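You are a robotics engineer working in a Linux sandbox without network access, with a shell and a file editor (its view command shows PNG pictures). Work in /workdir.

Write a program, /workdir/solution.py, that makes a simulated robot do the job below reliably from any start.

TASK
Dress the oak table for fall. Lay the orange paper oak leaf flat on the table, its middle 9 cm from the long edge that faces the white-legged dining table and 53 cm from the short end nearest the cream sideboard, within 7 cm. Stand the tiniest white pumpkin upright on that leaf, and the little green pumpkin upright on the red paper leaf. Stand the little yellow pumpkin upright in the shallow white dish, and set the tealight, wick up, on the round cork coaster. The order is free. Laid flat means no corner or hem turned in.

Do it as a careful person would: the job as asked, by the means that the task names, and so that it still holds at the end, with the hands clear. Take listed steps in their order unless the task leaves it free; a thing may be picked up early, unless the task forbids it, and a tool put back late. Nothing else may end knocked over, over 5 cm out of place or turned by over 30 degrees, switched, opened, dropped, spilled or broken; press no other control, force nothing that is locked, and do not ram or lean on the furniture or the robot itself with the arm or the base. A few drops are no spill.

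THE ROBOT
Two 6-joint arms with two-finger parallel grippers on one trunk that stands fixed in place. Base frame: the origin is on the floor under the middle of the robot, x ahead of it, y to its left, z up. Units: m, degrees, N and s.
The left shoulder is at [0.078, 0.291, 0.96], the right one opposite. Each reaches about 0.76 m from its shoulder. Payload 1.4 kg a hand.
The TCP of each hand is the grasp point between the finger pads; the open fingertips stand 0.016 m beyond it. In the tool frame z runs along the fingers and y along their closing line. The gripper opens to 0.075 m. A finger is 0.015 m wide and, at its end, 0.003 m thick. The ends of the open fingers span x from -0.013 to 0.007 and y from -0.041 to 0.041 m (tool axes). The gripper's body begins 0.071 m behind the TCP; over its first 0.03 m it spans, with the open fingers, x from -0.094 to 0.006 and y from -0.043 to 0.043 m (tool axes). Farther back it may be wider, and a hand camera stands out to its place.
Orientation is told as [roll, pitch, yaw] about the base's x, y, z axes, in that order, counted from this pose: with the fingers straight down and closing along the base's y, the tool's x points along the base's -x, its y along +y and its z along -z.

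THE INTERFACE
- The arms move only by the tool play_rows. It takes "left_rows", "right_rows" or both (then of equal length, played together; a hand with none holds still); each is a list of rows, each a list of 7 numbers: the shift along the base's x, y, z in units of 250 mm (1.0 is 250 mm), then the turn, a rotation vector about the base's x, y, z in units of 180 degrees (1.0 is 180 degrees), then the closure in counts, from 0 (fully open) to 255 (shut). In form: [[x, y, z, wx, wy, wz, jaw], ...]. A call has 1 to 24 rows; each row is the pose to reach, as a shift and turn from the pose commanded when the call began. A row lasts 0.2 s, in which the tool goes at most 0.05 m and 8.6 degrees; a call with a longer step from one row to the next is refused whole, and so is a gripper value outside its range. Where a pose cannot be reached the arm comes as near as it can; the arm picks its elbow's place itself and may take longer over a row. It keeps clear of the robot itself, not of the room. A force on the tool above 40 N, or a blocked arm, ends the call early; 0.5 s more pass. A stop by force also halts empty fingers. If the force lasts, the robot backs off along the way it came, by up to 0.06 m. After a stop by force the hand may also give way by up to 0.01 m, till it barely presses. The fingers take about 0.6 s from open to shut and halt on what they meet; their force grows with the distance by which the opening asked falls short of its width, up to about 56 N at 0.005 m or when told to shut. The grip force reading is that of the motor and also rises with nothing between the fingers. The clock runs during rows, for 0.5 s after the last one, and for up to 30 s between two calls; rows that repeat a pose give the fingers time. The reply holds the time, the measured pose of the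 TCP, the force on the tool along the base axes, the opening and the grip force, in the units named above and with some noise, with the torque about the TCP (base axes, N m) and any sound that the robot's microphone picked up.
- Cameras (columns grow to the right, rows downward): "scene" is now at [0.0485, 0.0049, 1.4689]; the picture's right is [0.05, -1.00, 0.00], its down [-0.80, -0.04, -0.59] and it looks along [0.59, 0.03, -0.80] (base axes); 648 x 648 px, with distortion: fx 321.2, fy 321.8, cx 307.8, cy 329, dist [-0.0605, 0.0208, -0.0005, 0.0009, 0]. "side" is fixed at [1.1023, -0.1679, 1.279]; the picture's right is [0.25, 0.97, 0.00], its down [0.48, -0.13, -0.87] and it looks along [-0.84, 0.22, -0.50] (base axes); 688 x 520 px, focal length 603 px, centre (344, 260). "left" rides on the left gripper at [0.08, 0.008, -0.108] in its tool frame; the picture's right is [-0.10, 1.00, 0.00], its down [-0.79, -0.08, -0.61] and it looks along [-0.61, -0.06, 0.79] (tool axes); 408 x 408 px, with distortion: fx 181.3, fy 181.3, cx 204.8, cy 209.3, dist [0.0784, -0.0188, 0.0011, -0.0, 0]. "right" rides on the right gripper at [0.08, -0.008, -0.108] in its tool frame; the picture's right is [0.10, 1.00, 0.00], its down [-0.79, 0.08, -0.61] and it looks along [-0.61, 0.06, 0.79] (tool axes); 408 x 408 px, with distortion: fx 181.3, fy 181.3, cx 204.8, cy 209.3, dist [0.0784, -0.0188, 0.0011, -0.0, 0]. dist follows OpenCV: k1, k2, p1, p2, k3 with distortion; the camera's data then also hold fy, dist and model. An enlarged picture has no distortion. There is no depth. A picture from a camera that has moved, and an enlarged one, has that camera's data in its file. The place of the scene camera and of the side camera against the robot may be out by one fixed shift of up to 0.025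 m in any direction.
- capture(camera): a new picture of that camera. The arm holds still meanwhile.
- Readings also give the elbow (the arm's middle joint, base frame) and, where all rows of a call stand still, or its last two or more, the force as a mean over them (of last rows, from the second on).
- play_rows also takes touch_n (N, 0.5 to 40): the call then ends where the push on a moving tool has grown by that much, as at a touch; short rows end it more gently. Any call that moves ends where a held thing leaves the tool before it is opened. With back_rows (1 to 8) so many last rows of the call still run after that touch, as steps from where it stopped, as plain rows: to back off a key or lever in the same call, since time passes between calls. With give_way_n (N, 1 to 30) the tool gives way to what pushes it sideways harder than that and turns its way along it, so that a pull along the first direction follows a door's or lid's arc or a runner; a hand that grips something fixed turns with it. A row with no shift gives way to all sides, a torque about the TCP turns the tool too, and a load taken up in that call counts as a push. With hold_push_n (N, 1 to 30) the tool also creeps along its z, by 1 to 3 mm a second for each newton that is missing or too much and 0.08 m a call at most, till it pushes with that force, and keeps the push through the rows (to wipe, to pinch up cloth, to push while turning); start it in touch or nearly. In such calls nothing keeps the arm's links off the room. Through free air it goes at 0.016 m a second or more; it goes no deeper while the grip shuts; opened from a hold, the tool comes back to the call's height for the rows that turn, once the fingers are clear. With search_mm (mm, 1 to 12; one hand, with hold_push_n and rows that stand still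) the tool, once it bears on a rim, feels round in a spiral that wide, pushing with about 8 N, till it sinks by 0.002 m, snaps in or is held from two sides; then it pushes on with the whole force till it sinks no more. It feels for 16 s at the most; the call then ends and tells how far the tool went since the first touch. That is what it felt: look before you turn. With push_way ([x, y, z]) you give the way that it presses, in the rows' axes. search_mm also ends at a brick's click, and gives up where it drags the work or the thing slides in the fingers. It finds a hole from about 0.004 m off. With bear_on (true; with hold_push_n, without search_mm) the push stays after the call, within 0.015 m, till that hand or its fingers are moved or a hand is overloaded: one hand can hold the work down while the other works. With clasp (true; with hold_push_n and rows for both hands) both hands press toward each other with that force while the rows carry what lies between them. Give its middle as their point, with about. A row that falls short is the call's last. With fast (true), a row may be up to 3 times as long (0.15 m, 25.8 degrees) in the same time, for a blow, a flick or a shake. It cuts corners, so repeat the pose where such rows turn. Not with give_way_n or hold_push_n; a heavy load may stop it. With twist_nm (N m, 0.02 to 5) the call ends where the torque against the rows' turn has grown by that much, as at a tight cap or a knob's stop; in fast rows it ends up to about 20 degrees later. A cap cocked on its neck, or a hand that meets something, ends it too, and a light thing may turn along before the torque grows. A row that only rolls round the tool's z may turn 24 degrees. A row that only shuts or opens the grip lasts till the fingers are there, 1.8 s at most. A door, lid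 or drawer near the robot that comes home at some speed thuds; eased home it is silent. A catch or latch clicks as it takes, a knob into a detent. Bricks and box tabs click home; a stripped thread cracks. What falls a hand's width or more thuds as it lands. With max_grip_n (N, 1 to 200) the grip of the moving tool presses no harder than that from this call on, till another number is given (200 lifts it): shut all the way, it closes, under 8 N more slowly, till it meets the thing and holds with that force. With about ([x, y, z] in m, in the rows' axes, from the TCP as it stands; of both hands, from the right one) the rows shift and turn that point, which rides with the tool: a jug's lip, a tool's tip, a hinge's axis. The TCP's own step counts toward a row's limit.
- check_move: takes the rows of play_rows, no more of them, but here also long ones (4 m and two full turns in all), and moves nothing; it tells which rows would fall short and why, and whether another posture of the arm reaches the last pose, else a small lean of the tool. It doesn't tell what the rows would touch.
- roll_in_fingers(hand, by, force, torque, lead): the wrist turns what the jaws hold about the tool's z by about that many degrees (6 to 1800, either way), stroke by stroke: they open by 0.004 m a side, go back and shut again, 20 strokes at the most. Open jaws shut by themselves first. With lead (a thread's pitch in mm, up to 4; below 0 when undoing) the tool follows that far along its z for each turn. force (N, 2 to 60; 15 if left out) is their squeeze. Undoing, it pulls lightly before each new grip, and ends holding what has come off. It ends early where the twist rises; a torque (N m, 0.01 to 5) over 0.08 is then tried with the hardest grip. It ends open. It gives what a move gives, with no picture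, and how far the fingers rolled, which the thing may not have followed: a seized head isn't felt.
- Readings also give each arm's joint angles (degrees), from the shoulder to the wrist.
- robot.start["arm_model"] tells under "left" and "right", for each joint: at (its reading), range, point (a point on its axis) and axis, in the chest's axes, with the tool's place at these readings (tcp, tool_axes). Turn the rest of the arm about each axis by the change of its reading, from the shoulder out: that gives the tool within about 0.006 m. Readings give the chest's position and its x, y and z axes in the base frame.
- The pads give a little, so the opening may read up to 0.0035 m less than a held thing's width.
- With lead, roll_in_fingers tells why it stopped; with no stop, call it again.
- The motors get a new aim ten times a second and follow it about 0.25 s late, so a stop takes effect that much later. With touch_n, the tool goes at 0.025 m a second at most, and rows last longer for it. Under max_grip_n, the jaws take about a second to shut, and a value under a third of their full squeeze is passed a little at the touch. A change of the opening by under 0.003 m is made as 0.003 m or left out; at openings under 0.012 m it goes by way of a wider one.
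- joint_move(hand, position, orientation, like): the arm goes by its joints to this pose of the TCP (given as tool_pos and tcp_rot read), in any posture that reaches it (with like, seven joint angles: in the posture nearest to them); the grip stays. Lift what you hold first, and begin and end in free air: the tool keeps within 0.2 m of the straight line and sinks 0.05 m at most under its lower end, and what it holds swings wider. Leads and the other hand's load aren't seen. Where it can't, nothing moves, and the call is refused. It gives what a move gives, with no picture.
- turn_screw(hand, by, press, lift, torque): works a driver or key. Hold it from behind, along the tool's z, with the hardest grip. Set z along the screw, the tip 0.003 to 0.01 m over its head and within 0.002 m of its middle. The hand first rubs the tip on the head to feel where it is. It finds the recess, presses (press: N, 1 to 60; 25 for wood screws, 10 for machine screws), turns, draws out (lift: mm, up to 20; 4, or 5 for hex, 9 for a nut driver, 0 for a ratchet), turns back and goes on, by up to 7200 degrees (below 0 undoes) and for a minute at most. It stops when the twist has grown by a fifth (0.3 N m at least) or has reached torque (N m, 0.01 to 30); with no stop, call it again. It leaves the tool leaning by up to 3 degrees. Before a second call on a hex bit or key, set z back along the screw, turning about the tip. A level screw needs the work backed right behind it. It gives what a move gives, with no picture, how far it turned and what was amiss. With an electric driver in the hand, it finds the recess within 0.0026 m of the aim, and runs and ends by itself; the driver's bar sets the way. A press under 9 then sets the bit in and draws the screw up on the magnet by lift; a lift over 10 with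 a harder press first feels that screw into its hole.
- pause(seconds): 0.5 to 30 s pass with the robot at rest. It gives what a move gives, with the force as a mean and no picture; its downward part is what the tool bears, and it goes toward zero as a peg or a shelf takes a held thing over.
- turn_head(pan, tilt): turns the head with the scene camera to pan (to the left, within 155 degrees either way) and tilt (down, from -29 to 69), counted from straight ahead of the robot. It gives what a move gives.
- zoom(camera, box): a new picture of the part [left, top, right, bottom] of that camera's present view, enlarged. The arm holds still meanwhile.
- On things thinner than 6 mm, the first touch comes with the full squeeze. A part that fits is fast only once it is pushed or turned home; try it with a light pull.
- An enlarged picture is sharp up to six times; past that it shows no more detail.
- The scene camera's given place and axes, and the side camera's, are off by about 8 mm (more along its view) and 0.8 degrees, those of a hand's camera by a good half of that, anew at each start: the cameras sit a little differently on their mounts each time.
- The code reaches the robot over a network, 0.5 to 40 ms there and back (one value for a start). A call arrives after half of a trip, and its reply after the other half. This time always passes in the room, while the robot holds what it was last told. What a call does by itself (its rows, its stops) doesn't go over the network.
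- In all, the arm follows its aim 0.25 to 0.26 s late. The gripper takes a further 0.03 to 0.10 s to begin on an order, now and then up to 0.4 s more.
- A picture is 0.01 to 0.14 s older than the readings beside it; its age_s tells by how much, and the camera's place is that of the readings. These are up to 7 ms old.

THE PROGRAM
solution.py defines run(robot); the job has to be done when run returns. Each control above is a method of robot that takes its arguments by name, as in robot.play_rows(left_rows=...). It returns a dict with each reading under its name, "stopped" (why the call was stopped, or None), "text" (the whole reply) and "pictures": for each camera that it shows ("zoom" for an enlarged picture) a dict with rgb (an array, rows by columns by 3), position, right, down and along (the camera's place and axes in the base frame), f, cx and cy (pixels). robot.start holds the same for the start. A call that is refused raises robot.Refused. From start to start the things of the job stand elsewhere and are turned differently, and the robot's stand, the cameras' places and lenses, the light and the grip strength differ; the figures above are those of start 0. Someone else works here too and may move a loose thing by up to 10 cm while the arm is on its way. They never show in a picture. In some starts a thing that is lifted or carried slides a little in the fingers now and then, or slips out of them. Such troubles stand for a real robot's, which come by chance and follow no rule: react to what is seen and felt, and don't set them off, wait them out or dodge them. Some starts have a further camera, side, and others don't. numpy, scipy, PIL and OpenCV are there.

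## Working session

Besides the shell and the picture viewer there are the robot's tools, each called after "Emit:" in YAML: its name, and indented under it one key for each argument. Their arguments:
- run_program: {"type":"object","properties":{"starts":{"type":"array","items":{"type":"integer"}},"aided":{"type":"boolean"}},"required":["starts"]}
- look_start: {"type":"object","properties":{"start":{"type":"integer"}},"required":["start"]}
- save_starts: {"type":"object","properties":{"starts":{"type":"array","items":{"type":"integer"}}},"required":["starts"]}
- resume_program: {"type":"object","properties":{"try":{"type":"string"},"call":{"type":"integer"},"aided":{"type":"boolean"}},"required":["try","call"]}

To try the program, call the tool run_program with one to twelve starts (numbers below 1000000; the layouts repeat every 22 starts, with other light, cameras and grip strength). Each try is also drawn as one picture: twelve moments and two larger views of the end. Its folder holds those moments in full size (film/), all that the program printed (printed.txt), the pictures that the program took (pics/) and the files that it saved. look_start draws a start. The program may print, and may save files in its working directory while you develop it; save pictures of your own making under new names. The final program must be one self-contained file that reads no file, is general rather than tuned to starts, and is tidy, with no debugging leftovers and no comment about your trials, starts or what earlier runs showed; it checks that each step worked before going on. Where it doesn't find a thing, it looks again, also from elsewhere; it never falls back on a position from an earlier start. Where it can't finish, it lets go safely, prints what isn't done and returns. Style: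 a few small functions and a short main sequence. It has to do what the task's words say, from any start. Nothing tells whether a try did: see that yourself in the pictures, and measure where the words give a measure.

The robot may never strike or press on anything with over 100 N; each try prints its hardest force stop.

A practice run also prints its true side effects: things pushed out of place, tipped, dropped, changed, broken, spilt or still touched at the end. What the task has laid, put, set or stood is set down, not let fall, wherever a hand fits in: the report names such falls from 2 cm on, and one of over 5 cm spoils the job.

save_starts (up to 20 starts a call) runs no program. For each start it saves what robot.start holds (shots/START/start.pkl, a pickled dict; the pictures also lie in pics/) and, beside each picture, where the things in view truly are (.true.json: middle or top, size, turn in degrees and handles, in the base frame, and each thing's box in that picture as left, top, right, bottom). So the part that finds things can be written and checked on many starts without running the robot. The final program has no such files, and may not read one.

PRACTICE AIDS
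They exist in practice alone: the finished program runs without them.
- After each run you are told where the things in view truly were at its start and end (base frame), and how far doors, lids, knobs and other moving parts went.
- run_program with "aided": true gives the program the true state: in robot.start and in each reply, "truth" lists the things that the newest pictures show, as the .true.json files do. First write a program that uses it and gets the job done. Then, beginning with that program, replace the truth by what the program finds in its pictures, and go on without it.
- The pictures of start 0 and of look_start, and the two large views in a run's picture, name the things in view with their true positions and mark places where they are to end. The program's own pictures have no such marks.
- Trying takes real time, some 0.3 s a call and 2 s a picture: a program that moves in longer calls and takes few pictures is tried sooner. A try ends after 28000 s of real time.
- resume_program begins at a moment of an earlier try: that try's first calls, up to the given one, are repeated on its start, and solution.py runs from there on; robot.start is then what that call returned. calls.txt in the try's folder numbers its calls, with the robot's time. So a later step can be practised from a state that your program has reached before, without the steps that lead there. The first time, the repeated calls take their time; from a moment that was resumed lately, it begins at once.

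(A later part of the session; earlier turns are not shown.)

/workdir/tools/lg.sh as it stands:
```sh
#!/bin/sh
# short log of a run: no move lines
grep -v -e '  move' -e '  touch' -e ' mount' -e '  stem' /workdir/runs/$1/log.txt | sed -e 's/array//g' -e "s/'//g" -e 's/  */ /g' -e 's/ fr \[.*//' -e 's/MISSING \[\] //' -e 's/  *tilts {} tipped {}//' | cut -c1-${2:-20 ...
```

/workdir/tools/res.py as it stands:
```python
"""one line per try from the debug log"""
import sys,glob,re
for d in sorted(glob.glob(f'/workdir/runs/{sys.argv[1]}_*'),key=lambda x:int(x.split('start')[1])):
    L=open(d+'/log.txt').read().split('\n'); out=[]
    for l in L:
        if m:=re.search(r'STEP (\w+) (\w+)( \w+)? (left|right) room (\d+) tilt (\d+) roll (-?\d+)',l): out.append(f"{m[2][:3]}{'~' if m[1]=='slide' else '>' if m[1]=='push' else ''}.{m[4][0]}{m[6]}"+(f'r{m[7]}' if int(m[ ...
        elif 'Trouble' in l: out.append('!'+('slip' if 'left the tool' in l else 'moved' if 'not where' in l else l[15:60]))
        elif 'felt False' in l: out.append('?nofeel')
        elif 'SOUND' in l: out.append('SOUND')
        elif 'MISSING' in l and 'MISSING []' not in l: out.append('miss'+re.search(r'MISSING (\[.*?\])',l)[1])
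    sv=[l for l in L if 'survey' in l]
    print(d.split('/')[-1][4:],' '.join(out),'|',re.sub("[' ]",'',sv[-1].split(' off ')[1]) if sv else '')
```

Emit:
run_program:
  starts: [46,47,58,62,7,4,50,20,15,19,72,73]
  aided: true

```text
start 46: the program ran to its end; ended at 464 s after 274 calls; force stops 0; side effects: none; picture: runs/038_start46/film.png
truly, at the start (base frame, m): paper oak leaf middle [0.424, -0.299, 0.78], its own corners [[0.509, -0.343, 0.78], [0.404, -0.233, 0.78], [0.36, -0.301, 0.78], [0.448, -0.361, 0.78]], 100% lying open; table edge near the pumpkin candle top [0.42, -0.12, 0.78], turned 180.0 degrees; tiny white pumpkin middle [0.484, 0.018, 0.806], turned -108.0 degrees; tealight middle [0.7, -0.121, 0.788], turned 154.0 degrees; coaster top [0.66, 0.05, 0.786], turned 180.0 degrees; little green pumpkin middle [0.643, 0.174, 0.813], turned -16.0 degrees; red paper leaf middle [0.615, 0.29, 0.78], its own corners [[0.708, 0.31, 0.78], [0.556, 0.325, 0.78], [0.568, 0.246, 0.78], [0.672, 0.256, 0.78]], 100% lying open; little yellow pumpkin middle [0.386, 0.342, 0.811], turned 65.0 degrees; candle dish top [0.43, 0.17, 0.786], turned 180.0 degrees; white candle dish middle [0.43, 0.17, 0.79], turned 180.0 degrees; coaster middle [0.66, 0.05, 0.783], turned 180.0 degrees
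truly, at the end (base frame, m): paper oak leaf middle [0.431, -0.126, 0.78], its own corners [[0.515, -0.17, 0.78], [0.41, -0.061, 0.78], [0.367, -0.128, 0.78], [0.454, -0.188, 0.78]], 100% lying open; table edge near the pumpkin candle top [0.42, -0.12, 0.78], turned 180.0 degrees; tiny white pumpkin middle [0.427, -0.124, 0.806], turned -130.0 degrees; tealight middle [0.656, 0.01, 0.794], turned 163.0 degrees; coaster top [0.653, 0.009, 0.786], turned 177.0 degrees; little green pumpkin middle [0.624, 0.283, 0.813], turned 5.0 degrees; red paper leaf middle [0.616, 0.29, 0.78], its own corners [[0.709, 0.309, 0.78], [0.557, 0.325, 0.78], [0.569, 0.246, 0.78], [0.673, 0.256, 0.78]], 100% lying open; little yellow pumpkin middle [0.433, 0.164, 0.817], turned 40.0 degrees; candle dish top [0.43, 0.17, 0.786], turned 180.0 degrees
truly, parts that move: lighter trigger slides from 0 (shut) to 9 (open) mm: -0 at the start, -0 to -0 on the way, -0 at the end; lighter gas slider slides from 0 (shut) to 12 (open) mm: 0 at the start, 0 to 0 on the way, 0 at the end
Trouble: the tealight is not where it was thought to be
The table is dressed.

start 47: the program ran to its end; ended at 419 s after 265 calls; force stops 0; side effects: none; picture: runs/038_start47/film.png
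truly, at the start (base frame, m): paper oak leaf middle [0.474, -0.299, 0.78], its own corners [[0.559, -0.343, 0.78], [0.454, -0.233, 0.78], [0.41, -0.301, 0.78], [0.498, -0.361, 0.78]], 100% lying open; table edge near the pumpkin candle top [0.47, -0.12, 0.78], turned 180.0 degrees; tiny white pumpkin middle [0.544, -0.027, 0.806], turned -134.0 degrees; tealight middle [0.704, -0.103, 0.788], turned -145.0 degrees; coaster top [0.71, 0.05, 0.786], turned 180.0 degrees; little green pumpkin middle [0.623, 0.149, 0.813], turned 87.0 degrees; red paper leaf middle [0.665, 0.29, 0.78], its own corners [[0.758, 0.31, 0.78], [0.606, 0.325, 0.78], [0.618, 0.246, 0.78], [0.722, 0.256, 0.78]], 100% lying open; little yellow pumpkin middle [0.511, 0.308, 0.811], turned 56.0 degrees; candle dish top [0.48, 0.17, 0.786], turned 180.0 degrees; white candle dish middle [0.48, 0.17, 0.79], turned 180.0 degrees; blue pumpkin lid middle [0.445, -0.48, 0.822], turned 144.0 degrees; brown carved bookend middle [0.654, -0.328, 0.878], turned 180.0 degrees
truly, at the end (base frame, m): paper oak leaf middle [0.478, -0.118, 0.78], its own corners [[0.562, -0.162, 0.78], [0.458, -0.053, 0.78], [0.414, -0.12, 0.78], [0.502, -0.181, 0.78]], 100% lying open; table edge near the pumpkin candle top [0.47, -0.12, 0.78], turned 180.0 degrees; tiny white pumpkin middle [0.481, -0.117, 0.806], turned -141.0 degrees; tealight middle [0.719, 0.055, 0.794], turned -147.0 degrees; coaster top [0.717, 0.052, 0.786], turned -179.0 degrees; little green pumpkin middle [0.667, 0.29, 0.813], turned 128.0 degrees; red paper leaf middle [0.668, 0.291, 0.78], its own corners [[0.761, 0.311, 0.78], [0.609, 0.325, 0.78], [0.621, 0.246, 0.78], [0.724, 0.257, 0.78]], 100% lying open; little yellow pumpkin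 middle [0.481, 0.17, 0.817], turned 28.0 degrees; candle dish top [0.48, 0.17, 0.786], turned 180.0 degrees
truly, parts that move: lighter trigger slides from 0 (shut) to 9 (open) mm: -0 at the start, -0 to -0 on the way, -0 at the end; lighter gas slider slides from 0 (shut) to 12 (open) mm: 0 at the start, 0 to 0 on the way, 0 at the end
Trouble: the green pumpkin is not where it was thought to be
The table is dressed.

start 58: the program ran to its end; ended at 327 s after 210 calls; force stops 0; side effects: none; picture: runs/038_start58/film.png
truly, at the start (base frame, m): paper oak leaf middle [0.374, -0.399, 0.78], its own corners [[0.459, -0.443, 0.78], [0.354, -0.333, 0.78], [0.31, -0.401, 0.78], [0.398, -0.461, 0.78]], 100% lying open; table edge near the pumpkin candle top [0.37, -0.22, 0.78], turned 180.0 degrees; tiny white pumpkin middle [0.522, -0.17, 0.806], turned -167.0 degrees; tealight middle [0.699, -0.277, 0.788], turned 133.0 degrees; coaster top [0.61, -0.05, 0.786], turned 180.0 degrees; little green pumpkin middle [0.561, 0.061, 0.813], turned -19.0 degrees; red paper leaf middle [0.565, 0.19, 0.78], its own corners [[0.658, 0.21, 0.78], [0.506, 0.225, 0.78], [0.518, 0.146, 0.78], [0.622, 0.156, 0.78]], 100% lying open; little yellow pumpkin middle [0.41, 0.219, 0.811], turned -60.0 degrees; candle dish top [0.38, 0.07, 0.786], turned 180.0 degrees; white candle dish middle [0.38, 0.07, 0.79], turned 180.0 degrees; brown carved bookend middle [0.554, -0.428, 0.878], turned 180.0 degrees; blue pumpkin lid middle [0.345, -0.58, 0.822], turned 144.0 degrees; coaster middle [0.61, -0.05, 0.783], turned 180.0 degrees; thin coverless book middle [0.557, -0.561, 0.865], turned 180.0 degrees; glue-stained coverless book middle [0.558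, -0.59, 0.86], turned 180.0 degrees
truly, at the end (base frame, m): paper oak leaf middle [0.387, -0.238, 0.78], its own corners [[0.471, -0.283, 0.78], [0.367, -0.173, 0.78], [0.323, -0.24, 0.78], [0.41, -0.3, 0.78]], 100% lying open; table edge near the pumpkin candle top [0.37, -0.22, 0.78], turned 180.0 degrees; tiny white pumpkin middle [0.386, -0.231, 0.806], turned -149.0 degrees; tealight middle [0.622, -0.055, 0.794], turned 175.0 degrees; coaster top [0.61, -0.05, 0.786], turned 180.0 degrees; little green pumpkin middle [0.564, 0.185, 0.813], turned -16.0 degrees; red paper leaf middle [0.566, 0.19, 0.78], its own corners [[0.659, 0.209, 0.78], [0.507, 0.225, 0.78], [0.519, 0.146, 0.78], [0.622, 0.156, 0.78]], 100% lying open; little yellow pumpkin middle [0.382, 0.066, 0.817], turned -82.0 degrees; candle dish top [0.38, 0.07, 0.786], turned 180.0 degrees
truly, parts that move: lighter trigger slides from 0 (shut) to 9 (open) mm: -0 at the start, -0 to -0 on the way, -0 at the end
The table is dressed.

start 62: the program ran to its end; ended at 332 s after 208 calls; force stops 0; side effects: none; picture: runs/038_start62/film.png
truly, at the start (base frame, m): paper oak leaf middle [0.424, -0.349, 0.78], its own corners [[0.509, -0.393, 0.78], [0.404, -0.283, 0.78], [0.36, -0.351, 0.78], [0.448, -0.411, 0.78]], 100% lying open; table edge near the pumpkin candle top [0.42, -0.17, 0.78], turned 180.0 degrees; tiny white pumpkin middle [0.495, -0.023, 0.806], turned 156.0 degrees; tealight middle [0.665, -0.105, 0.788], turned -6.0 degrees; coaster top [0.66, 0.0, 0.786], turned 180.0 degrees; little green pumpkin middle [0.624, 0.112, 0.813], turned 6.0 degrees; red paper leaf middle [0.615, 0.24, 0.78], its own corners [[0.708, 0.26, 0.78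], [0.556, 0.275, 0.78], [0.568, 0.196, 0.78], [0.672, 0.206, 0.78]], 100% lying open; little yellow pumpkin middle [0.43, 0.293, 0.811], turned -42.0 degrees; candle dish top [0.43, 0.12, 0.786], turned 180.0 degrees; white candle dish middle [0.43, 0.12, 0.79], turned 180.0 degrees; brown carved bookend middle [0.604, -0.378, 0.878], turned 180.0 degrees; coaster middle [0.66, 0.0, 0.783], turned 180.0 degrees
truly, at the end (base frame, m): paper oak leaf middle [0.429, -0.165, 0.78], its own corners [[0.513, -0.21, 0.78], [0.409, -0.1, 0.78], [0.365, -0.167, 0.78], [0.453, -0.228, 0.78]], 100% lying open; table edge near the pumpkin candle top [0.42, -0.17, 0.78], turned 180.0 degrees; tiny white pumpkin middle [0.44, -0.167, 0.806], turned 162.0 degrees; tealight middle [0.66, 0.007, 0.794], turned 9.0 degrees; coaster top [0.66, 0.0, 0.786], turned 180.0 degrees; little green pumpkin middle [0.618, 0.231, 0.813], turned 26.0 degrees; red paper leaf middle [0.616, 0.24, 0.78], its own corners [[0.709, 0.26, 0.78], [0.557, 0.274, 0.78], [0.569, 0.195, 0.78], [0.673, 0.207, 0.78]], 100% lying open; little yellow pumpkin middle [0.434, 0.116, 0.817], turned -66.0 degrees; candle dish top [0.43, 0.12, 0.786], turned 180.0 degrees
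truly, parts that move: lighter trigger slides from 0 (shut) to 9 (open) mm: -0 at the start, -0 to -0 on the way, -0 at the end; lighter gas slider slides from 0 (shut) to 12 (open) mm: 0 at the start, 0 to 0 on the way, 0 at the end
The table is dressed.

start 7: the program ran to its end; ended at 1318 s after 675 calls; force stops 0; side effects: tealight tipped; picture: runs/038_start7/film.png
truly, at the start (base frame, m): paper oak leaf middle [0.424, -0.349, 0.78], its own corners [[0.509, -0.393, 0.78], [0.404, -0.283, 0.78], [0.36, -0.351, 0.78], [0.448, -0.411, 0.78]], 100% lying open; table edge near the pumpkin candle top [0.42, -0.17, 0.78], turned 180.0 degrees; tiny white pumpkin middle [0.46, -0.039, 0.806], turned 38.0 degrees; tealight middle [0.686, -0.178, 0.788], turned -148.0 degrees; coaster top [0.66, 0.0, 0.786], turned 180.0 degrees; little green pumpkin middle [0.646, 0.123, 0.813], turned -65.0 degrees; red paper leaf middle [0.615, 0.24, 0.78], its own corners [[0.708, 0.26, 0.78], [0.556, 0.275, 0.78], [0.568, 0.196, 0.78], [0.672, 0.206, 0.78]], 100% lying open; little yellow pumpkin middle [0.432, 0.303, 0.811], turned -161.0 degrees; candle dish top [0.43, 0.12, 0.786], turned 180.0 degrees; white candle dish middle [0.43, 0.12, 0.79], turned 180.0 degrees; brown carved bookend middle [0.604, -0.378, 0.878], turned 180.0 degrees; coaster middle [0.66, 0.0, 0.783], turned 180.0 degrees; blue pumpkin lid middle [0.395, -0.53, 0.822], turned 144.0 degrees
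truly, at the end (base frame, m): paper oak leaf middle [0.431, -0.179, 0.78], its own corners [[0.515, -0.224, 0.78], [0.411, -0.114, 0.78], [0.367, -0.181, 0.78], [0.454, -0.241, 0.78]], 100% lying open; table edge near the pumpkin candle top [0.42, -0.17, 0.78], turned 180.0 degrees; tiny white pumpkin middle [0.436, -0.173, 0.806], turned 24.0 degrees; tealight middle [0.673, -0.074, 0.799], turned 179.0 degrees; coaster top [0.66, 0.0, 0.786], turned 180.0 degrees; little green pumpkin middle [0.621, 0.232, 0.813], turned -56.0 degrees; red paper leaf middle [0.616, 0.24, 0.78], its own corners [[0.709, 0.259, 0.78], [0.558, 0.275, 0.78], [0.569, 0.196, 0.78], [0.673, 0.206, 0.78]], 100% lying open; little yellow pumpkin middle [0.429, 0.118, 0.817], turned 165.0 degrees; candle dish top [0.43, 0.12, 0.786], turned 180.0 degrees
truly, parts that move: lighter gas slider slides from 0 (shut) to 12 (open) mm: 0 at the start, 0 to 0 on the way, 0 at the end
Trouble: the right arm stopped in row 12 (right hand): the held thing left the tool; the commanded pose is now the measured one
Trouble: the tealight is not where it was thought to be
Trouble: the tealight is not where it was thought to be
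Trouble: the tealight is not where it was thought to be
Trouble: the fingers missed the tealight
Trouble: the fingers missed the tealight
Trouble: the fingers missed the tealight
Trouble: the fingers missed the tealight
Not in place: tealight.

start 4: the program ran to its end; ended at 503 s after 300 calls; force stops 0; side effects: none; picture: runs/038_start4/film.png
truly, at the start (base frame, m): paper oak leaf middle [0.474, -0.349, 0.78], its own corners [[0.559, -0.393, 0.78], [0.454, -0.283, 0.78], [0.41, -0.351, 0.78], [0.498, -0.411, 0.78]], 100% lying open; table edge near the pumpkin candle top [0.47, -0.17, 0.78], turned 180.0 degrees; tiny white pumpkin middle [0.596, -0.023, 0.806], turned -25.0 degrees; tealight middle [0.721, -0.166, 0.788], turned -175.0 degrees; coaster top [0.71, 0.0, 0.786], turned 180.0 degrees; little green pumpkin middle [0.711, 0.113, 0.813], turned -53.0 degrees; red paper leaf middle [0.665, 0.24, 0.78], its own corners [[0.758, 0.26, 0.78], [0.606, 0.275, 0.78], [0.618, 0.196, 0.78], [0.722, 0.206, 0.78]], 100% lying open; little yellow pumpkin middle [0.444, 0.281, 0.811], turned -103.0 degrees; candle dish top [0.48, 0.12, 0.786], turned 180.0 degrees; white candle dish middle [0.48, 0.12, 0.79], turned 180.0 degrees
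truly, at the end (base frame, m): paper oak leaf middle [0.475, -0.172, 0.78], its own corners [[0.559, -0.216, 0.78], [0.454, -0.106, 0.78], [0.41, -0.174, 0.78], [0.498, -0.234, 0.78]], 100% lying open; table edge near the pumpkin candle top [0.47, -0.17, 0.78], turned 180.0 degrees; tiny white pumpkin middle [0.485, -0.168, 0.806], turned -36.0 degrees; tealight middle [0.691, -0.003, 0.794], turned -163.0 degrees; coaster top [0.71, 0.0, 0.786], turned 180.0 degrees; little green pumpkin middle [0.664, 0.235, 0.813], turned -53.0 degrees; red paper leaf middle [0.67, 0.239, 0.78], its own corners [[0.763, 0.259, 0.78], [0.611, 0.273, 0.78], [0.623, 0.194, 0.78], [0.727, 0.206, 0.78]], 100% lying open; little yellow pumpkin middle [0.475, 0.119, 0.817], turned -143.0 degrees; candle dish top [0.48, 0.12, 0.786], turned 180.0 degrees
truly, parts that move: lighter trigger slides from 0 (shut) to 9 (open) mm: -0 at the start, -0 to -0 on the way, -0 at the end; lighter gas slider slides from 0 (shut) to 12 (open) mm: 0 at the start, 0 to 0 on the way, 0 at the end
Trouble: the yellow pumpkin is not where it was thought to be
The table is dressed.

start 50: the program ran to its end; ended at 555 s after 332 calls; force stops 0; side effects: none; picture: runs/038_start50/film.png
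truly, at the start (base frame, m): paper oak leaf middle [0.424, -0.349, 0.78], its own corners [[0.509, -0.393, 0.78], [0.404, -0.283, 0.78], [0.36, -0.351, 0.78], [0.448, -0.411, 0.78]], 100% lying open; table edge near the pumpkin candle top [0.42, -0.17, 0.78], turned 180.0 degrees; tiny white pumpkin middle [0.517, -0.041, 0.806], turned 86.0 degrees; tealight middle [0.559, -0.186, 0.788], turned -23.0 degrees; coaster top [0.66, 0.0, 0.786], turned 180.0 degrees; little green pumpkin middle [0.646, 0.111, 0.813], turned 101.0 degrees; red paper leaf middle [0.615, 0.24, 0.78], its own corners [[0.708, 0.26, 0.78], [0.556, 0.275, 0.78], [0.568, 0.196, 0.78], [0.672, 0.206, 0.78]], 100% lying open; little yellow pumpkin middle [0.453, 0.255, 0.811], turned 86.0 degrees; candle dish top [0.43, 0.12, 0.786], turned 180.0 degrees; white candle dish middle [0.43, 0.12, 0.79], turned 180.0 degrees; blue pumpkin lid middle [0.395, -0.53, 0.822], turned 144.0 degrees; brown carved bookend middle [0.604, -0.378, 0.878], turned 180.0 degrees
truly, at the end (base frame, m): paper oak leaf middle [0.433, -0.183, 0.78], its own corners [[0.517, -0.227, 0.78], [0.412, -0.118, 0.78], [0.369, -0.185, 0.78], [0.456, -0.245, 0.78]], 100% lying open; table edge near the pumpkin candle top [0.42, -0.17, 0.78], turned 180.0 degrees; tiny white pumpkin middle [0.428, -0.18, 0.806], turned 74.0 degrees; tealight middle [0.669, -0.01, 0.794], turned 20.0 degrees; coaster top [0.66, 0.0, 0.786], turned 180.0 degrees; little green pumpkin middle [0.621, 0.237, 0.813], turned 132.0 degrees; red paper leaf middle [0.615, 0.24, 0.78], its own corners [[0.708, 0.26, 0.78], [0.557, 0.275, 0.78], [0.568, 0.196, 0.78], [0.672, 0.206, 0.78]], 100% lying open; little yellow pumpkin middle [0.427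, 0.117, 0.817], turned 29.0 degrees; candle dish top [0.43, 0.12, 0.786], turned 180.0 degrees
Trouble: the green pumpkin is not where it was thought to be
The table is dressed.

start 20: the program ran to its end; ended at 356 s after 225 calls; force stops 0; side effects: none; picture: runs/038_start20/film.png
truly, at the start (base frame, m): paper oak leaf middle [0.474, -0.349, 0.78], its own corners [[0.559, -0.393, 0.78], [0.454, -0.283, 0.78], [0.41, -0.351, 0.78], [0.498, -0.411, 0.78]], 100% lying open; table edge near the pumpkin candle top [0.47, -0.17, 0.78], turned 180.0 degrees; tiny white pumpkin middle [0.488, -0.006, 0.806], turned -7.0 degrees; tealight middle [0.672, -0.108, 0.788], turned 161.0 degrees; coaster top [0.71, 0.0, 0.786], turned 180.0 degrees; little green pumpkin middle [0.752, 0.125, 0.813], turned 70.0 degrees; red paper leaf middle [0.665, 0.24, 0.78], its own corners [[0.758, 0.26, 0.78], [0.606, 0.275, 0.78], [0.618, 0.196, 0.78], [0.722, 0.206, 0.78]], 100% lying open; little yellow pumpkin middle [0.493, 0.293, 0.811], turned 136.0 degrees; candle dish top [0.48, 0.12, 0.786], turned 180.0 degrees; white candle dish middle [0.48, 0.12, 0.79], turned 180.0 degrees
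truly, at the end (base frame, m): paper oak leaf middle [0.476, -0.181, 0.78], its own corners [[0.559, -0.226, 0.78], [0.456, -0.115, 0.78], [0.412, -0.182, 0.78], [0.498, -0.243, 0.78]], 100% lying open; table edge near the pumpkin candle top [0.47, -0.17, 0.78], turned 180.0 degrees; tiny white pumpkin middle [0.473, -0.178, 0.806], turned -67.0 degrees; tealight middle [0.702, -0.006, 0.794], turned 167.0 degrees; coaster top [0.71, 0.0, 0.786], turned 180.0 degrees; little green pumpkin middle [0.668, 0.235, 0.813], turned 116.0 degrees; red paper leaf middle [0.666, 0.24, 0.78], its own corners [[0.759, 0.259, 0.78], [0.607, 0.275, 0.78], [0.619, 0.196, 0.78], [0.722, 0.206, 0.78]], 100% lying open; little yellow pumpkin middle [0.479, 0.117, 0.817], turned 114.0 degrees; candle dish top [0.48, 0.12, 0.786], turned 180.0 degrees
truly, parts that move: lighter trigger slides from 0 (shut) to 9 (open) mm: -0 at the start, -0 to -0 on the way, -0 at the end; lighter gas slider slides from 0 (shut) to 12 (open) mm: 0 at the start, 0 to 0 on the way, 0 at the end
The table is dressed.

start 15: the program ran to its end; ended at 380 s after 239 calls; force stops 0; side effects: none; picture: runs/038_start15/film.png
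truly, at the start (base frame, m): paper oak leaf middle [0.475, -0.299, 0.78], its own corners [[0.559, -0.343, 0.78], [0.454, -0.233, 0.78], [0.41, -0.3, 0.78], [0.498, -0.361, 0.78]], 100% lying open; table edge near the pumpkin candle top [0.47, -0.12, 0.78], turned -180.0 degrees; tiny white pumpkin middle [0.655, 0.168, 0.806], turned -59.0 degrees; tealight middle [0.661, -0.108, 0.788], turned 143.0 degrees; coaster top [0.71, 0.05, 0.786], turned -180.0 degrees; little green pumpkin middle [0.761, 0.162, 0.813], turned 138.0 degrees; red paper leaf middle [0.665, 0.29, 0.78], its own corners [[0.758, 0.31, 0.78], [0.606, 0.325, 0.78], [0.618, 0.246, 0.78], [0.722, 0.257, 0.78]], 100% lying open; little yellow pumpkin middle [0.461, 0.335, 0.811], turned -107.0 degrees; candle dish top [0.48, 0.17, 0.786], turned -180.0 degrees; white candle dish middle [0.48, 0.17, 0.79], turned -180.0 degrees
truly, at the end (base frame, m): paper oak leaf middle [0.482, -0.132, 0.78], its own corners [[0.566, -0.176, 0.78], [0.461, -0.067, 0.78], [0.418, -0.134, 0.78], [0.505, -0.194, 0.78]], 100% lying open; table edge near the pumpkin candle top [0.47, -0.12, 0.78], turned -180.0 degrees; tiny white pumpkin middle [0.478, -0.13, 0.806], turned -95.0 degrees; tealight middle [0.687, 0.036, 0.794], turned 150.0 degrees; coaster top [0.71, 0.05, 0.786], turned 180.0 degrees; little green pumpkin middle [0.67, 0.286, 0.813], turned 129.0 degrees; red paper leaf middle [0.669, 0.294, 0.78], its own corners [[0.761, 0.315, 0.78], [0.609, 0.328, 0.78], [0.623, 0.249, 0.78], [0.726, 0.261, 0.78]], 100% lying open; little yellow pumpkin middle [0.48, 0.165, 0.817], turned -138.0 degrees; candle dish top [0.48, 0.17, 0.786], turned -180.0 degrees
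truly, parts that move: lighter gas slider slides from 0 (shut) to 12 (open) mm: 0 at the start, 0 to 0 on the way, 0 at the end
Trouble: the left arm stopped in row 5 (left hand): the held thing left the tool; the commanded pose is now the measured one
Trouble: the left arm stopped in row 1 (left hand): the held thing left the tool; the commanded pose is now the measured one
The table is dressed.

start 19: the program ran to its end; ended at 291 s after 221 calls; force stops 0; side effects: none; picture: runs/038_start19/film.png
truly, at the start (base frame, m): paper oak leaf middle [0.617, 0.054, 0.78], its own corners [[0.708, 0.082, 0.78], [0.557, 0.086, 0.78], [0.573, 0.007, 0.78], [0.678, 0.026, 0.78]], 100% lying open; table edge near the pumpkin candle top [0.488, 0.177, 0.78], turned -135.0 degrees; tiny white pumpkin middle [0.448, 0.344, 0.806], turned 104.0 degrees; tealight middle [0.507, 0.296, 0.788], turned -57.0 degrees; coaster top [0.537, 0.467, 0.786], turned -135.0 degrees; little green pumpkin middle [0.498, 0.594, 0.813], turned -25.0 degrees; red paper leaf middle [0.336, 0.605, 0.78], its own corners [[0.388, 0.685, 0.78], [0.27, 0.588, 0.78], [0.334, 0.54, 0.78], [0.4, 0.621, 0.78]], 100% lying open; little yellow pumpkin middle [0.203, 0.523, 0.811], turned -37.0 degrees; candle dish top [0.29, 0.389, 0.786], turned -135.0 degrees; white candle dish middle [0.29, 0.389, 0.79], turned -135.0 degrees; coaster middle [0.537, 0.467, 0.783], turned -135.0 degrees
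truly, at the end (base frame, m): paper oak leaf middle [0.502, 0.173, 0.78], its own corners [[0.593, 0.201, 0.78], [0.442, 0.206, 0.78], [0.458, 0.127, 0.78], [0.562, 0.146, 0.78]], 100% lying open; table edge near the pumpkin candle top [0.488, 0.177, 0.78], turned -135.0 degrees; tiny white pumpkin middle [0.501, 0.169, 0.806], turned 73.0 degrees; tealight middle [0.534, 0.467, 0.794], turned -17.0 degrees; coaster top [0.537, 0.467, 0.786], turned -135.0 degrees; little green pumpkin middle [0.34, 0.601, 0.813], turned -9.0 degrees; red paper leaf middle [0.336, 0.605, 0.78], its own corners [[0.388, 0.685, 0.78], [0.27, 0.587, 0.78], [0.335, 0.54, 0.78], [0.4, 0.621, 0.78]], 100% lying open; little yellow pumpkin middle [0.289, 0.385, 0.817], turned -24.0 degrees; candle dish top [0.29, 0.389, 0.786], turned -135.0 degrees
truly, parts that move: lighter gas slider slides from 0 (shut) to 12 (open) mm: 0 at the start, 0 to 0 on the way, 0 at the end
The table is dressed.

start 72: the program ran to its end; ended at 403 s after 243 calls; force stops 0; side effects: none; picture: runs/038_start72/film.png
truly, at the start (base frame, m): paper oak leaf middle [0.424, -0.349, 0.78], its own corners [[0.509, -0.393, 0.78], [0.404, -0.283, 0.78], [0.36, -0.351, 0.78], [0.448, -0.411, 0.78]], 100% lying open; table edge near the pumpkin candle top [0.42, -0.17, 0.78], turned 180.0 degrees; tiny white pumpkin middle [0.517, -0.041, 0.806], turned 86.0 degrees; tealight middle [0.559, -0.186, 0.788], turned -23.0 degrees; coaster top [0.66, 0.0, 0.786], turned 180.0 degrees; little green pumpkin middle [0.646, 0.111, 0.813], turned 101.0 degrees; red paper leaf middle [0.615, 0.24, 0.78], its own corners [[0.708, 0.26, 0.78], [0.556, 0.275, 0.78], [0.568, 0.196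, 0.78], [0.672, 0.206, 0.78]], 100% lying open; little yellow pumpkin middle [0.453, 0.255, 0.811], turned 86.0 degrees; candle dish top [0.43, 0.12, 0.786], turned 180.0 degrees; white candle dish middle [0.43, 0.12, 0.79], turned 180.0 degrees; brown carved bookend middle [0.604, -0.378, 0.878], turned 180.0 degrees; blue pumpkin lid middle [0.395, -0.53, 0.822], turned 144.0 degrees; coaster middle [0.66, 0.0, 0.783], turned 180.0 degrees
truly, at the end (base frame, m): paper oak leaf middle [0.435, -0.188, 0.78], its own corners [[0.519, -0.233, 0.78], [0.415, -0.123, 0.78], [0.371, -0.19, 0.78], [0.458, -0.251, 0.78]], 100% lying open; table edge near the pumpkin candle top [0.42, -0.17, 0.78], turned 180.0 degrees; tiny white pumpkin middle [0.436, -0.179, 0.806], turned 75.0 degrees; tealight middle [0.668, -0.001, 0.794], turned 39.0 degrees; coaster top [0.66, 0.0, 0.786], turned -180.0 degrees; little green pumpkin middle [0.616, 0.236, 0.813], turned 115.0 degrees; red paper leaf middle [0.622, 0.235, 0.78], its own corners [[0.715, 0.255, 0.78], [0.563, 0.27, 0.78], [0.575, 0.191, 0.78], [0.678, 0.201, 0.78]], 100% lying open; little yellow pumpkin middle [0.432, 0.119, 0.817], turned 28.0 degrees; candle dish top [0.43, 0.12, 0.786], turned 180.0 degrees
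truly, parts that move: lighter gas slider slides from 0 (shut) to 12 (open) mm: 0 at the start, 0 to 0 on the way, 0 at the end
Trouble: the green pumpkin is not where it was thought to be
Trouble: the green pumpkin is not where it was thought to be
The table is dressed.

start 73: the program ran to its end; ended at 350 s after 223 calls; force stops 0; side effects: none; picture: runs/038_start73/film.png
truly, at the start (base frame, m): paper oak leaf middle [0.424, -0.349, 0.78], its own corners [[0.509, -0.393, 0.78], [0.404, -0.283, 0.78], [0.36, -0.351, 0.78], [0.448, -0.411, 0.78]], 100% lying open; table edge near the pumpkin candle top [0.42, -0.17, 0.78], turned 180.0 degrees; tiny white pumpkin middle [0.46, -0.039, 0.806], turned 38.0 degrees; tealight middle [0.686, -0.178, 0.788], turned -148.0 degrees; coaster top [0.66, 0.0, 0.786], turned 180.0 degrees; little green pumpkin middle [0.646, 0.123, 0.813], turned -65.0 degrees; red paper leaf middle [0.615, 0.24, 0.78], its own corners [[0.708, 0.26, 0.78], [0.556, 0.275, 0.78], [0.568, 0.196, 0.78], [0.672, 0.206, 0.78]], 100% lying open; little yellow pumpkin middle [0.432, 0.303, 0.811], turned -161.0 degrees; candle dish top [0.43, 0.12, 0.786], turned 180.0 degrees; white candle dish middle [0.43, 0.12, 0.79], turned 180.0 degrees; blue pumpkin lid middle [0.395, -0.53, 0.822], turned 144.0 degrees; brown carved bookend middle [0.604, -0.378, 0.878], turned 180.0 degrees
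truly, at the end (base frame, m): paper oak leaf middle [0.434, -0.181, 0.78], its own corners [[0.519, -0.223, 0.78], [0.412, -0.116, 0.78], [0.37, -0.185, 0.78], [0.459, -0.242, 0.78]], 100% lying open; table edge near the pumpkin candle top [0.42, -0.17, 0.78], turned 180.0 degrees; tiny white pumpkin middle [0.433, -0.169, 0.806], turned 35.0 degrees; tealight middle [0.67, -0.013, 0.794], turned -104.0 degrees; coaster top [0.66, 0.0, 0.786], turned -180.0 degrees; little green pumpkin middle [0.617, 0.237, 0.813], turned -56.0 degrees; red paper leaf middle [0.618, 0.24, 0.78], its own corners [[0.711, 0.259, 0.78], [0.559, 0.275, 0.78], [0.571, 0.196, 0.78], [0.674, 0.206, 0.78]], 100% lying open; little yellow pumpkin middle [0.429, 0.117, 0.817], turned 173.0 degrees; candle dish top [0.43, 0.12, 0.786], turned 180.0 degrees
truly, parts that move: lighter trigger slides from 0 (shut) to 9 (open) mm: -0 at the start, -0 to -0 on the way, -0 at the end
Trouble: the tealight is not where it was thought to be
The table is dressed.
```

```bash
cd /workdir && python3 tools/res.py 038; tools/lg.sh 038_start7 230 | head -90
```

```text
start4 tea.r50(9) miss['tealight'] gre.l50r30 miss['tealight'] oak~.r20 miss['tealight'] whi.r35 miss['tealight'] yel.l20 !moved yel.l20 miss['tealight'] | {tea:9000,gre:6,oak:4,whi:13,yel:6}tilts{}tipped{}
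start7 tea.r44 !slip miss['tealight'] tea.r48(10) !moved miss['tealight'] gre.l35 miss['tealight'] oak~.r20 tea.r42(11) !moved tea.r42(11) !moved tea.r42(11) ?nofeel !the fingers missed the tealight miss['tealight'] tea.r0r180 ?nofeel !the fingers missed the tealight miss['tealight'] whi.r20 miss['tealight'] yel.l20 tea.r42 ?nofeel !the fingers missed the tealight miss['tealight'] tea.r0r180 ?nofeel !the fingers missed the tealight miss['tealight'] | {tea:9000,gre:12,oak:17,whi:10,yel:3}tilts{tea:90}tipped{}
start15 tea.r52(4) gre.l56r-30(8) oak~.r20 whi.l35 yel.l20 !slip !slip yel.l20 | {tea:28,gre:10,oak:12,whi:4,yel:6}tilts{}tipped{}
start19 tea.l20 gre.l20 oak~.l30 whi.l20 yel.l0r180 | {tea:3,gre:9,oak:8,whi:4,yel:5}tilts{}tipped{}
start20 tea.r50(9) gre.l56r-30(8) oak~.r20 whi.r20 yel.l20 | {tea:11,gre:9,oak:9,whi:4,yel:4}tilts{}tipped{}
start46 tea.r48 !moved tea>.r68r90(5) gre.l30 tea>.l68r-90(5) tea.r48(11) oak~.r20 whi.r20 yel.l25 | {tea:2,gre:15,oak:13,whi:5,yel:7}tilts{}tipped{}
start47 gre.l35 !moved gre.l35 oak~.r20 whi.r25 tea.r52(3) tea.l50(9) yel.l25 | {tea:2,gre:3,oak:8,whi:6,yel:1}tilts{}tipped{}
start50 tea.r48 miss['tealight'] gre.l35 !moved miss['tealight'] gre.l20 miss['tealight'] oak~.r25 miss['tealight'] whi.r20 miss['tealight'] yel.l20 miss['tealight'] | {tea:9000,gre:14,oak:19,whi:6,yel:5}tilts{}tipped{}
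start58 tea.r40 gre.l25 oak~.r20 whi.r20 yel.l25 | {tea:12,gre:5,oak:18,whi:7,yel:5}tilts{}tipped{}
start62 tea.r44 gre.l35 oak~.r25 whi.r20 yel.l25 | {tea:8,gre:10,oak:13,whi:11,yel:6}tilts{}tipped{}
start72 tea.r46 gre.l35 !moved gre.l48 !moved gre.l56r30(10) oak~.r20 whi.r20 yel.l20 | {tea:7,gre:6,oak:22,whi:12,yel:2}tilts{}tipped{}
start73 tea.r48 !moved tea.r48 gre.l35 oak~.r20 whi.r20 yel.l20 | {tea:15,gre:5,oak:18,whi:12,yel:4}tilts{}tipped{}
[32 32s] survey shift -13.0 [0. 0. 0.] [0. 0. 0.] yel[5. 5.] gre[6. 8.] tea[ 5. 12.] dis[8. 7.] coa[ 6. 10.] oak[10. 11.] red[6. 6.] whi[8. 8.] off {tea: 178, gre: 119, oak: 179, whi: 309, yel: 180}
[38 52s] spot dish (([-11.8, -6.3, 3.9]), dz 4.3, vs true, ([-4., 1.]))
[46 77s] spot dish (([-16.3, 1.8, 16.9]), dz 17.3, vs true, ([-8., 9.]))
[53 80s] survey shift -13.0 [12. 6. -4.] [ 16. -2. -17.] yel[6. 5.] gre[6. 8.] dis[8. 7.] coa[ 6. 10.] oak[10. 11.] red[6. 6.] whi[8. 8.] tea[ 5. 12.] off {tea: 178, gre: 119, oak: 179, whi: 309, yel: 180}
[53 80s] STEP carry tealight right room 23 tilt 44 roll 0 from [ 683.1 -163.5 795.6] to [659.9 6.7 786. ]
[57 91s] spot tealight (([ 14.4, -7.5, -12.3]), dz -12.5, vs true, ([20., 4.]))
[60 93s] spot tealight (([-0.6, -2.2, 0.3]), dz 0.1, vs true, ([ 4., 10.]))
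[65 99s] felt True z 797.3
[68 102s] fingers 0 w 37.4 7.7
 STOPPED 70 stopped in row 12 (right hand): the held thing left the tool; the commanded pose is now th
PRINT Trouble: the right arm stopped in row 12 (right hand): the held thing left the tool; the commanded pose is now the measured one
[72 110s] fingers 0.075 w 74.6 0.0
[92 142s] survey shift -13.0 [12. 6. -4.] [ 3. 8. -5.] yel[5. 5.] gre[6. 8.] dis[8. 7.] coa[ 6. 10.] red[7. 6.] oak[10. 11.] whi[9. 8.] MISSING [tealight] off {tea: 9000, gre: 118, oak: 179, whi: 309, yel: 180} tilts {tea: 90} tip
[100 172s] STEP carry tealight right room 10 tilt 48 roll 0 from [670.6 -47.4 795.2] to [666. 9.9 786. ]
[105 184s] spot tealight None
PRINT Trouble: the tealight is not where it was thought to be
[126 219s] survey shift -13.0 [12. 6. -4.] [ 3. 8. -5.] yel[6. 5.] gre[6. 8.] dis[8. 7.] coa[ 6. 10.] red[7. 6.] oak[10. 11.] whi[8. 8.] MISSING [tealight] off {tea: 9000, gre: 118, oak: 179, whi: 309, yel: 180} tilts {tea: 90} ti
[160 327s] STEP carry green pumpkin left room 24 tilt 35 roll 0 from [648.8 132.5 807. ] to [621.9 245.7 780. ]
[163 338s] spot green pumpkin (([ 4.2, -3.5, -7.1]), dz -8.4, vs true, ([10., 5.]))
[165 340s] spot green pumpkin (([ 1.7, -2.2, 0.7]), dz -0.6, vs true, ([8., 6.]))
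[167 341s] spot green pumpkin (([ 1.5, -0.7, -0.3]), dz -1.6, vs true, ([8., 8.]))
[170 345s] fingers 0 w 61.9 7.8
[179 354s] felt True z 806.4
[181 356s] fingers 0.075 w 74.9 0.0
[200 381s] survey shift -13.0 [ 4. 13. 3.] [ 3. 8. -5.] yel[6. 5.] gre[6. 8.] dis[8. 7.] coa[ 6. 10.] whi[9. 8.] oak[10. 11.] red[-1. 4.] MISSING [tealight] off {tea: 9000, gre: 12, oak: 179, whi: 308, yel: 180} tilts {tea: 90} ti
[234 488s] STEP slide oak leaf right room 24 tilt 20 roll 0 from [ 425. -314.5 794. ] to [ 427.9 -159.2 780. ]
[245 505s] felt True z 794.1
[249 514s] fingers 0.075 w 75.0 0.1
[267 536s] survey shift -13.0 [ 4. 13. 3.] [ 3. 8. -5.] yel[6. 5.] gre[6. 8.] dis[8. 8.] coa[ 6. 10.] oak[10. 9.] whi[8. 8.] red[-1. 4.] tea[-382. -338.] off {tea: 564, gre: 12, oak: 17, whi: 143, yel: 180} tilts {tea: 90} tipped 
[267 536s] STEP carry tealight right room 11 tilt 42 roll 0 from [ 293.8 -404.4 795.8] to [659.8 6.8 786. ]
[272 549s] spot tealight None
PRINT Trouble: the tealight is not where it was thought to be
[292 576s] survey shift -13.0 [ 4. 13. 3.] [ 3. 8. -5.] yel[6. 5.] gre[6. 8.] dis[8. 7.] coa[ 6. 10.] oak[9. 9.] whi[9. 8.] red[-1. 4.] tea[-379. -335.] off {tea: 561, gre: 12, oak: 17, whi: 143, yel: 180} tilts {tea: 90} tipped {
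[292 576s] STEP carry tealight right room 11 tilt 42 roll 0 from [ 296. -401.2 795.7] to [659.9 6.8 786. ]
[297 588s] spot tealight None
PRINT Trouble: the tealight is not where it was thought to be
[313 609s] survey shift -13.0 [ 4. 13. 3.] [ 3. 8. -5.] yel[6. 5.] gre[6. 9.] dis[8. 7.] coa[ 6. 10.] oak[9. 9.] whi[8. 8.] red[-1. 4.] tea[-379. -340.] off {tea: 565, gre: 12, oak: 18, whi: 143, yel: 180} tilts {tea: 90} tipped {
[313 609s] STEP carry tealight right room 11 tilt 42 roll 0 from [ 296.2 -406.5 796.3] to [659.9 6.7 786. ]
[318 622s] spot tealight None
[321 623s] spot tealight None
[329 630s] felt False z 783.6
[332 635s] fingers 0 w 0.0 0.0
[334 637s] fingers 0.075 w 74.9 0.0
PRINT Trouble: the fingers missed the tealight
[354 664s] survey shift -13.0 [ 4. 13. 3.] [ 3. 8. -5.] yel[6. 5.] gre[6. 8.] dis[8. 7.] coa[ 6. 10.] oak[9. 9.] whi[8. 8.] red[-1. 4.] MISSING [tealight] off {tea: 9000, gre: 12, oak: 17, whi: 143, yel: 180} tilts {tea: 90} tippe
[358 676s] STEP carry tealight right room 24 tilt 0 roll 180 from [ 219.8 -470.8 800. ] to [ 407.2 -299.1 780. ]
[362 688s] spot tealight None
[365 690s] spot tealight None
[373 697s] felt False z 787.7
[376 703s] fingers 0 w 0.0 10.0
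[378 705s] fingers 0.075 w 74.7 0.1
PRINT Trouble: the fingers missed the tealight
[397 727s] survey shift -13.0 [ 4. 13. 3.] [ 3. 8. -5.] yel[6. 5.] gre[6. 8.] dis[8. 8.] coa[ 6. 10.] whi[9. 8.] oak[9. 9.] red[-1. 4.] MISSING [tealight] off {tea: 9000, gre: 12, oak: 17, whi: 143, yel: 180} tilts {tea: 90} tippe
[437 853s] STEP carry white pumpkin right room 24 tilt 20 roll 0 from [466.4 -32.9 801.3] to [ 440.5 -171.3 780. ]
[440 872s] spot white pumpkin (([-10.7, 8.7, 5.8]), dz 3.0, vs true, ([-2., 16.]))
[442 874s] spot white pumpkin (([-2.3, -0.8, 0.1]), dz -2.7, vs true, ([7., 7.]))
[444 875s] spot white pumpkin (([ 0.1, -0.8, -0.5]), dz -3.3, vs true, ([9., 7.]))
[447 880s] fingers 0 w 52.8 9.5
[457 890s] felt True z 799.1
[459 891s] fingers 0.075 w 74.9 0.0
[478 914s] survey shift -13.0 [ 4. 13. 3.] [ 15. 1. -10.] yel[6. 5.] gre[6. 8.] dis[8. 7.] coa[ 6. 10.] oak[8. 7.] whi[9. 9.] red[-1. 4.] MISSING [tealight] off {tea: 9000, gre: 12, oak: 17, whi: 10, yel: 180} tilts {tea: 90} tipp
[515 1028s] STEP carry yellow pumpkin left room 16 tilt 20 roll 0 from [435. 307.4 811.3] to [438.1 127.5 786. ]
[518 1046s] spot yellow pumpkin (([-6.8, 4.4, 3. ]), dz 4.1, vs true, ([-1., 9.]))
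[520 1048s] spot yellow pumpkin (([-0.1, 1.1, -0. ]), dz 1.2, vs true, ([6., 6.]))
[522 1049s] spot yellow pumpkin (([ 1.2, -0.3, -1.1]), dz 0.1, vs true, ([7., 5.]))
[525 1052s] fingers 0 w 64.2 5.9
[528 1056s] spot dish (([-1.8, -1. , 2.8]), dz 3.2, vs true, ([6., 6.]))
[534 1061s] felt True z 818.1
[536 1062s] fingers 0.075 w 75.0 0.0
[555 1086s] survey shift -13.0 [10. 7. 1.] [ 15. 1. -10.] yel[7. 7.] gre[6. 8.] dis[8. 8.] coa[ 6. 10.] oak[7. 7.] whi[9. 9.] red[-1. 4.] tea[-376. -361.] off {tea: 579, gre: 12, oak: 16, whi: 10, yel: 3} tilts {tea: 90} tipped {}
[555 1086s] STEP carry tealight right room 19 tilt 42 roll 0 from [ 299.8 -427.7 796.3] to [659.8 6.8 786. ]
[560 1098s] spot tealight None
[563 1100s] spot tealight None
[571 1106s] felt False z 783.1
[574 1112s] fingers 0 w 0.0 0.1
[576 1114s] fingers 0.075 w 74.9 0.1
PRINT Trouble: the fingers missed the tealight
[596 1140s] survey shift -13.0 [10. 7. 1.] [ 15. 1. -10.] yel[7. 7.] gre[6. 8.] dis[8. 8.] coa[ 6. 10.] oak[7. 7.] whi[9. 9.] red[-1. 4.] MISSING [tealight] off {tea: 9000, gre: 12, oak: 17, whi: 10, yel: 3} tilts {tea: 90} tipped
[600 1152s] STEP carry tealight right room 24 tilt 0 roll 180 from [ 228.8 -483. 800. ] to [408.5 -29.1 780. ]
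[603 1162s] spot tealight None
[606 1164s] spot tealight None
[614 1171s] felt False z 787.1
[617 1176s] fingers 0 w 0.0 0.0
[619 1178s] fingers 0.075 w 75.0 0.1
PRINT Trouble: the fingers missed the tealight
[637 1198s] survey shift -13.0 [10. 7. 1.] [ 15. 1. -10.] yel[7. 7.] gre[6. 8.] dis[8. 8.] coa[ 6. 10.] oak[8. 7.] whi[9. 9.] red[-1. 4.] MISSING [tealight] off {tea: 9000, gre: 12, oak: 17, whi: 10, yel: 3} tilts {tea: 90} tipped
PRINT Not in place: tealight.
real 1266.68634724617
```

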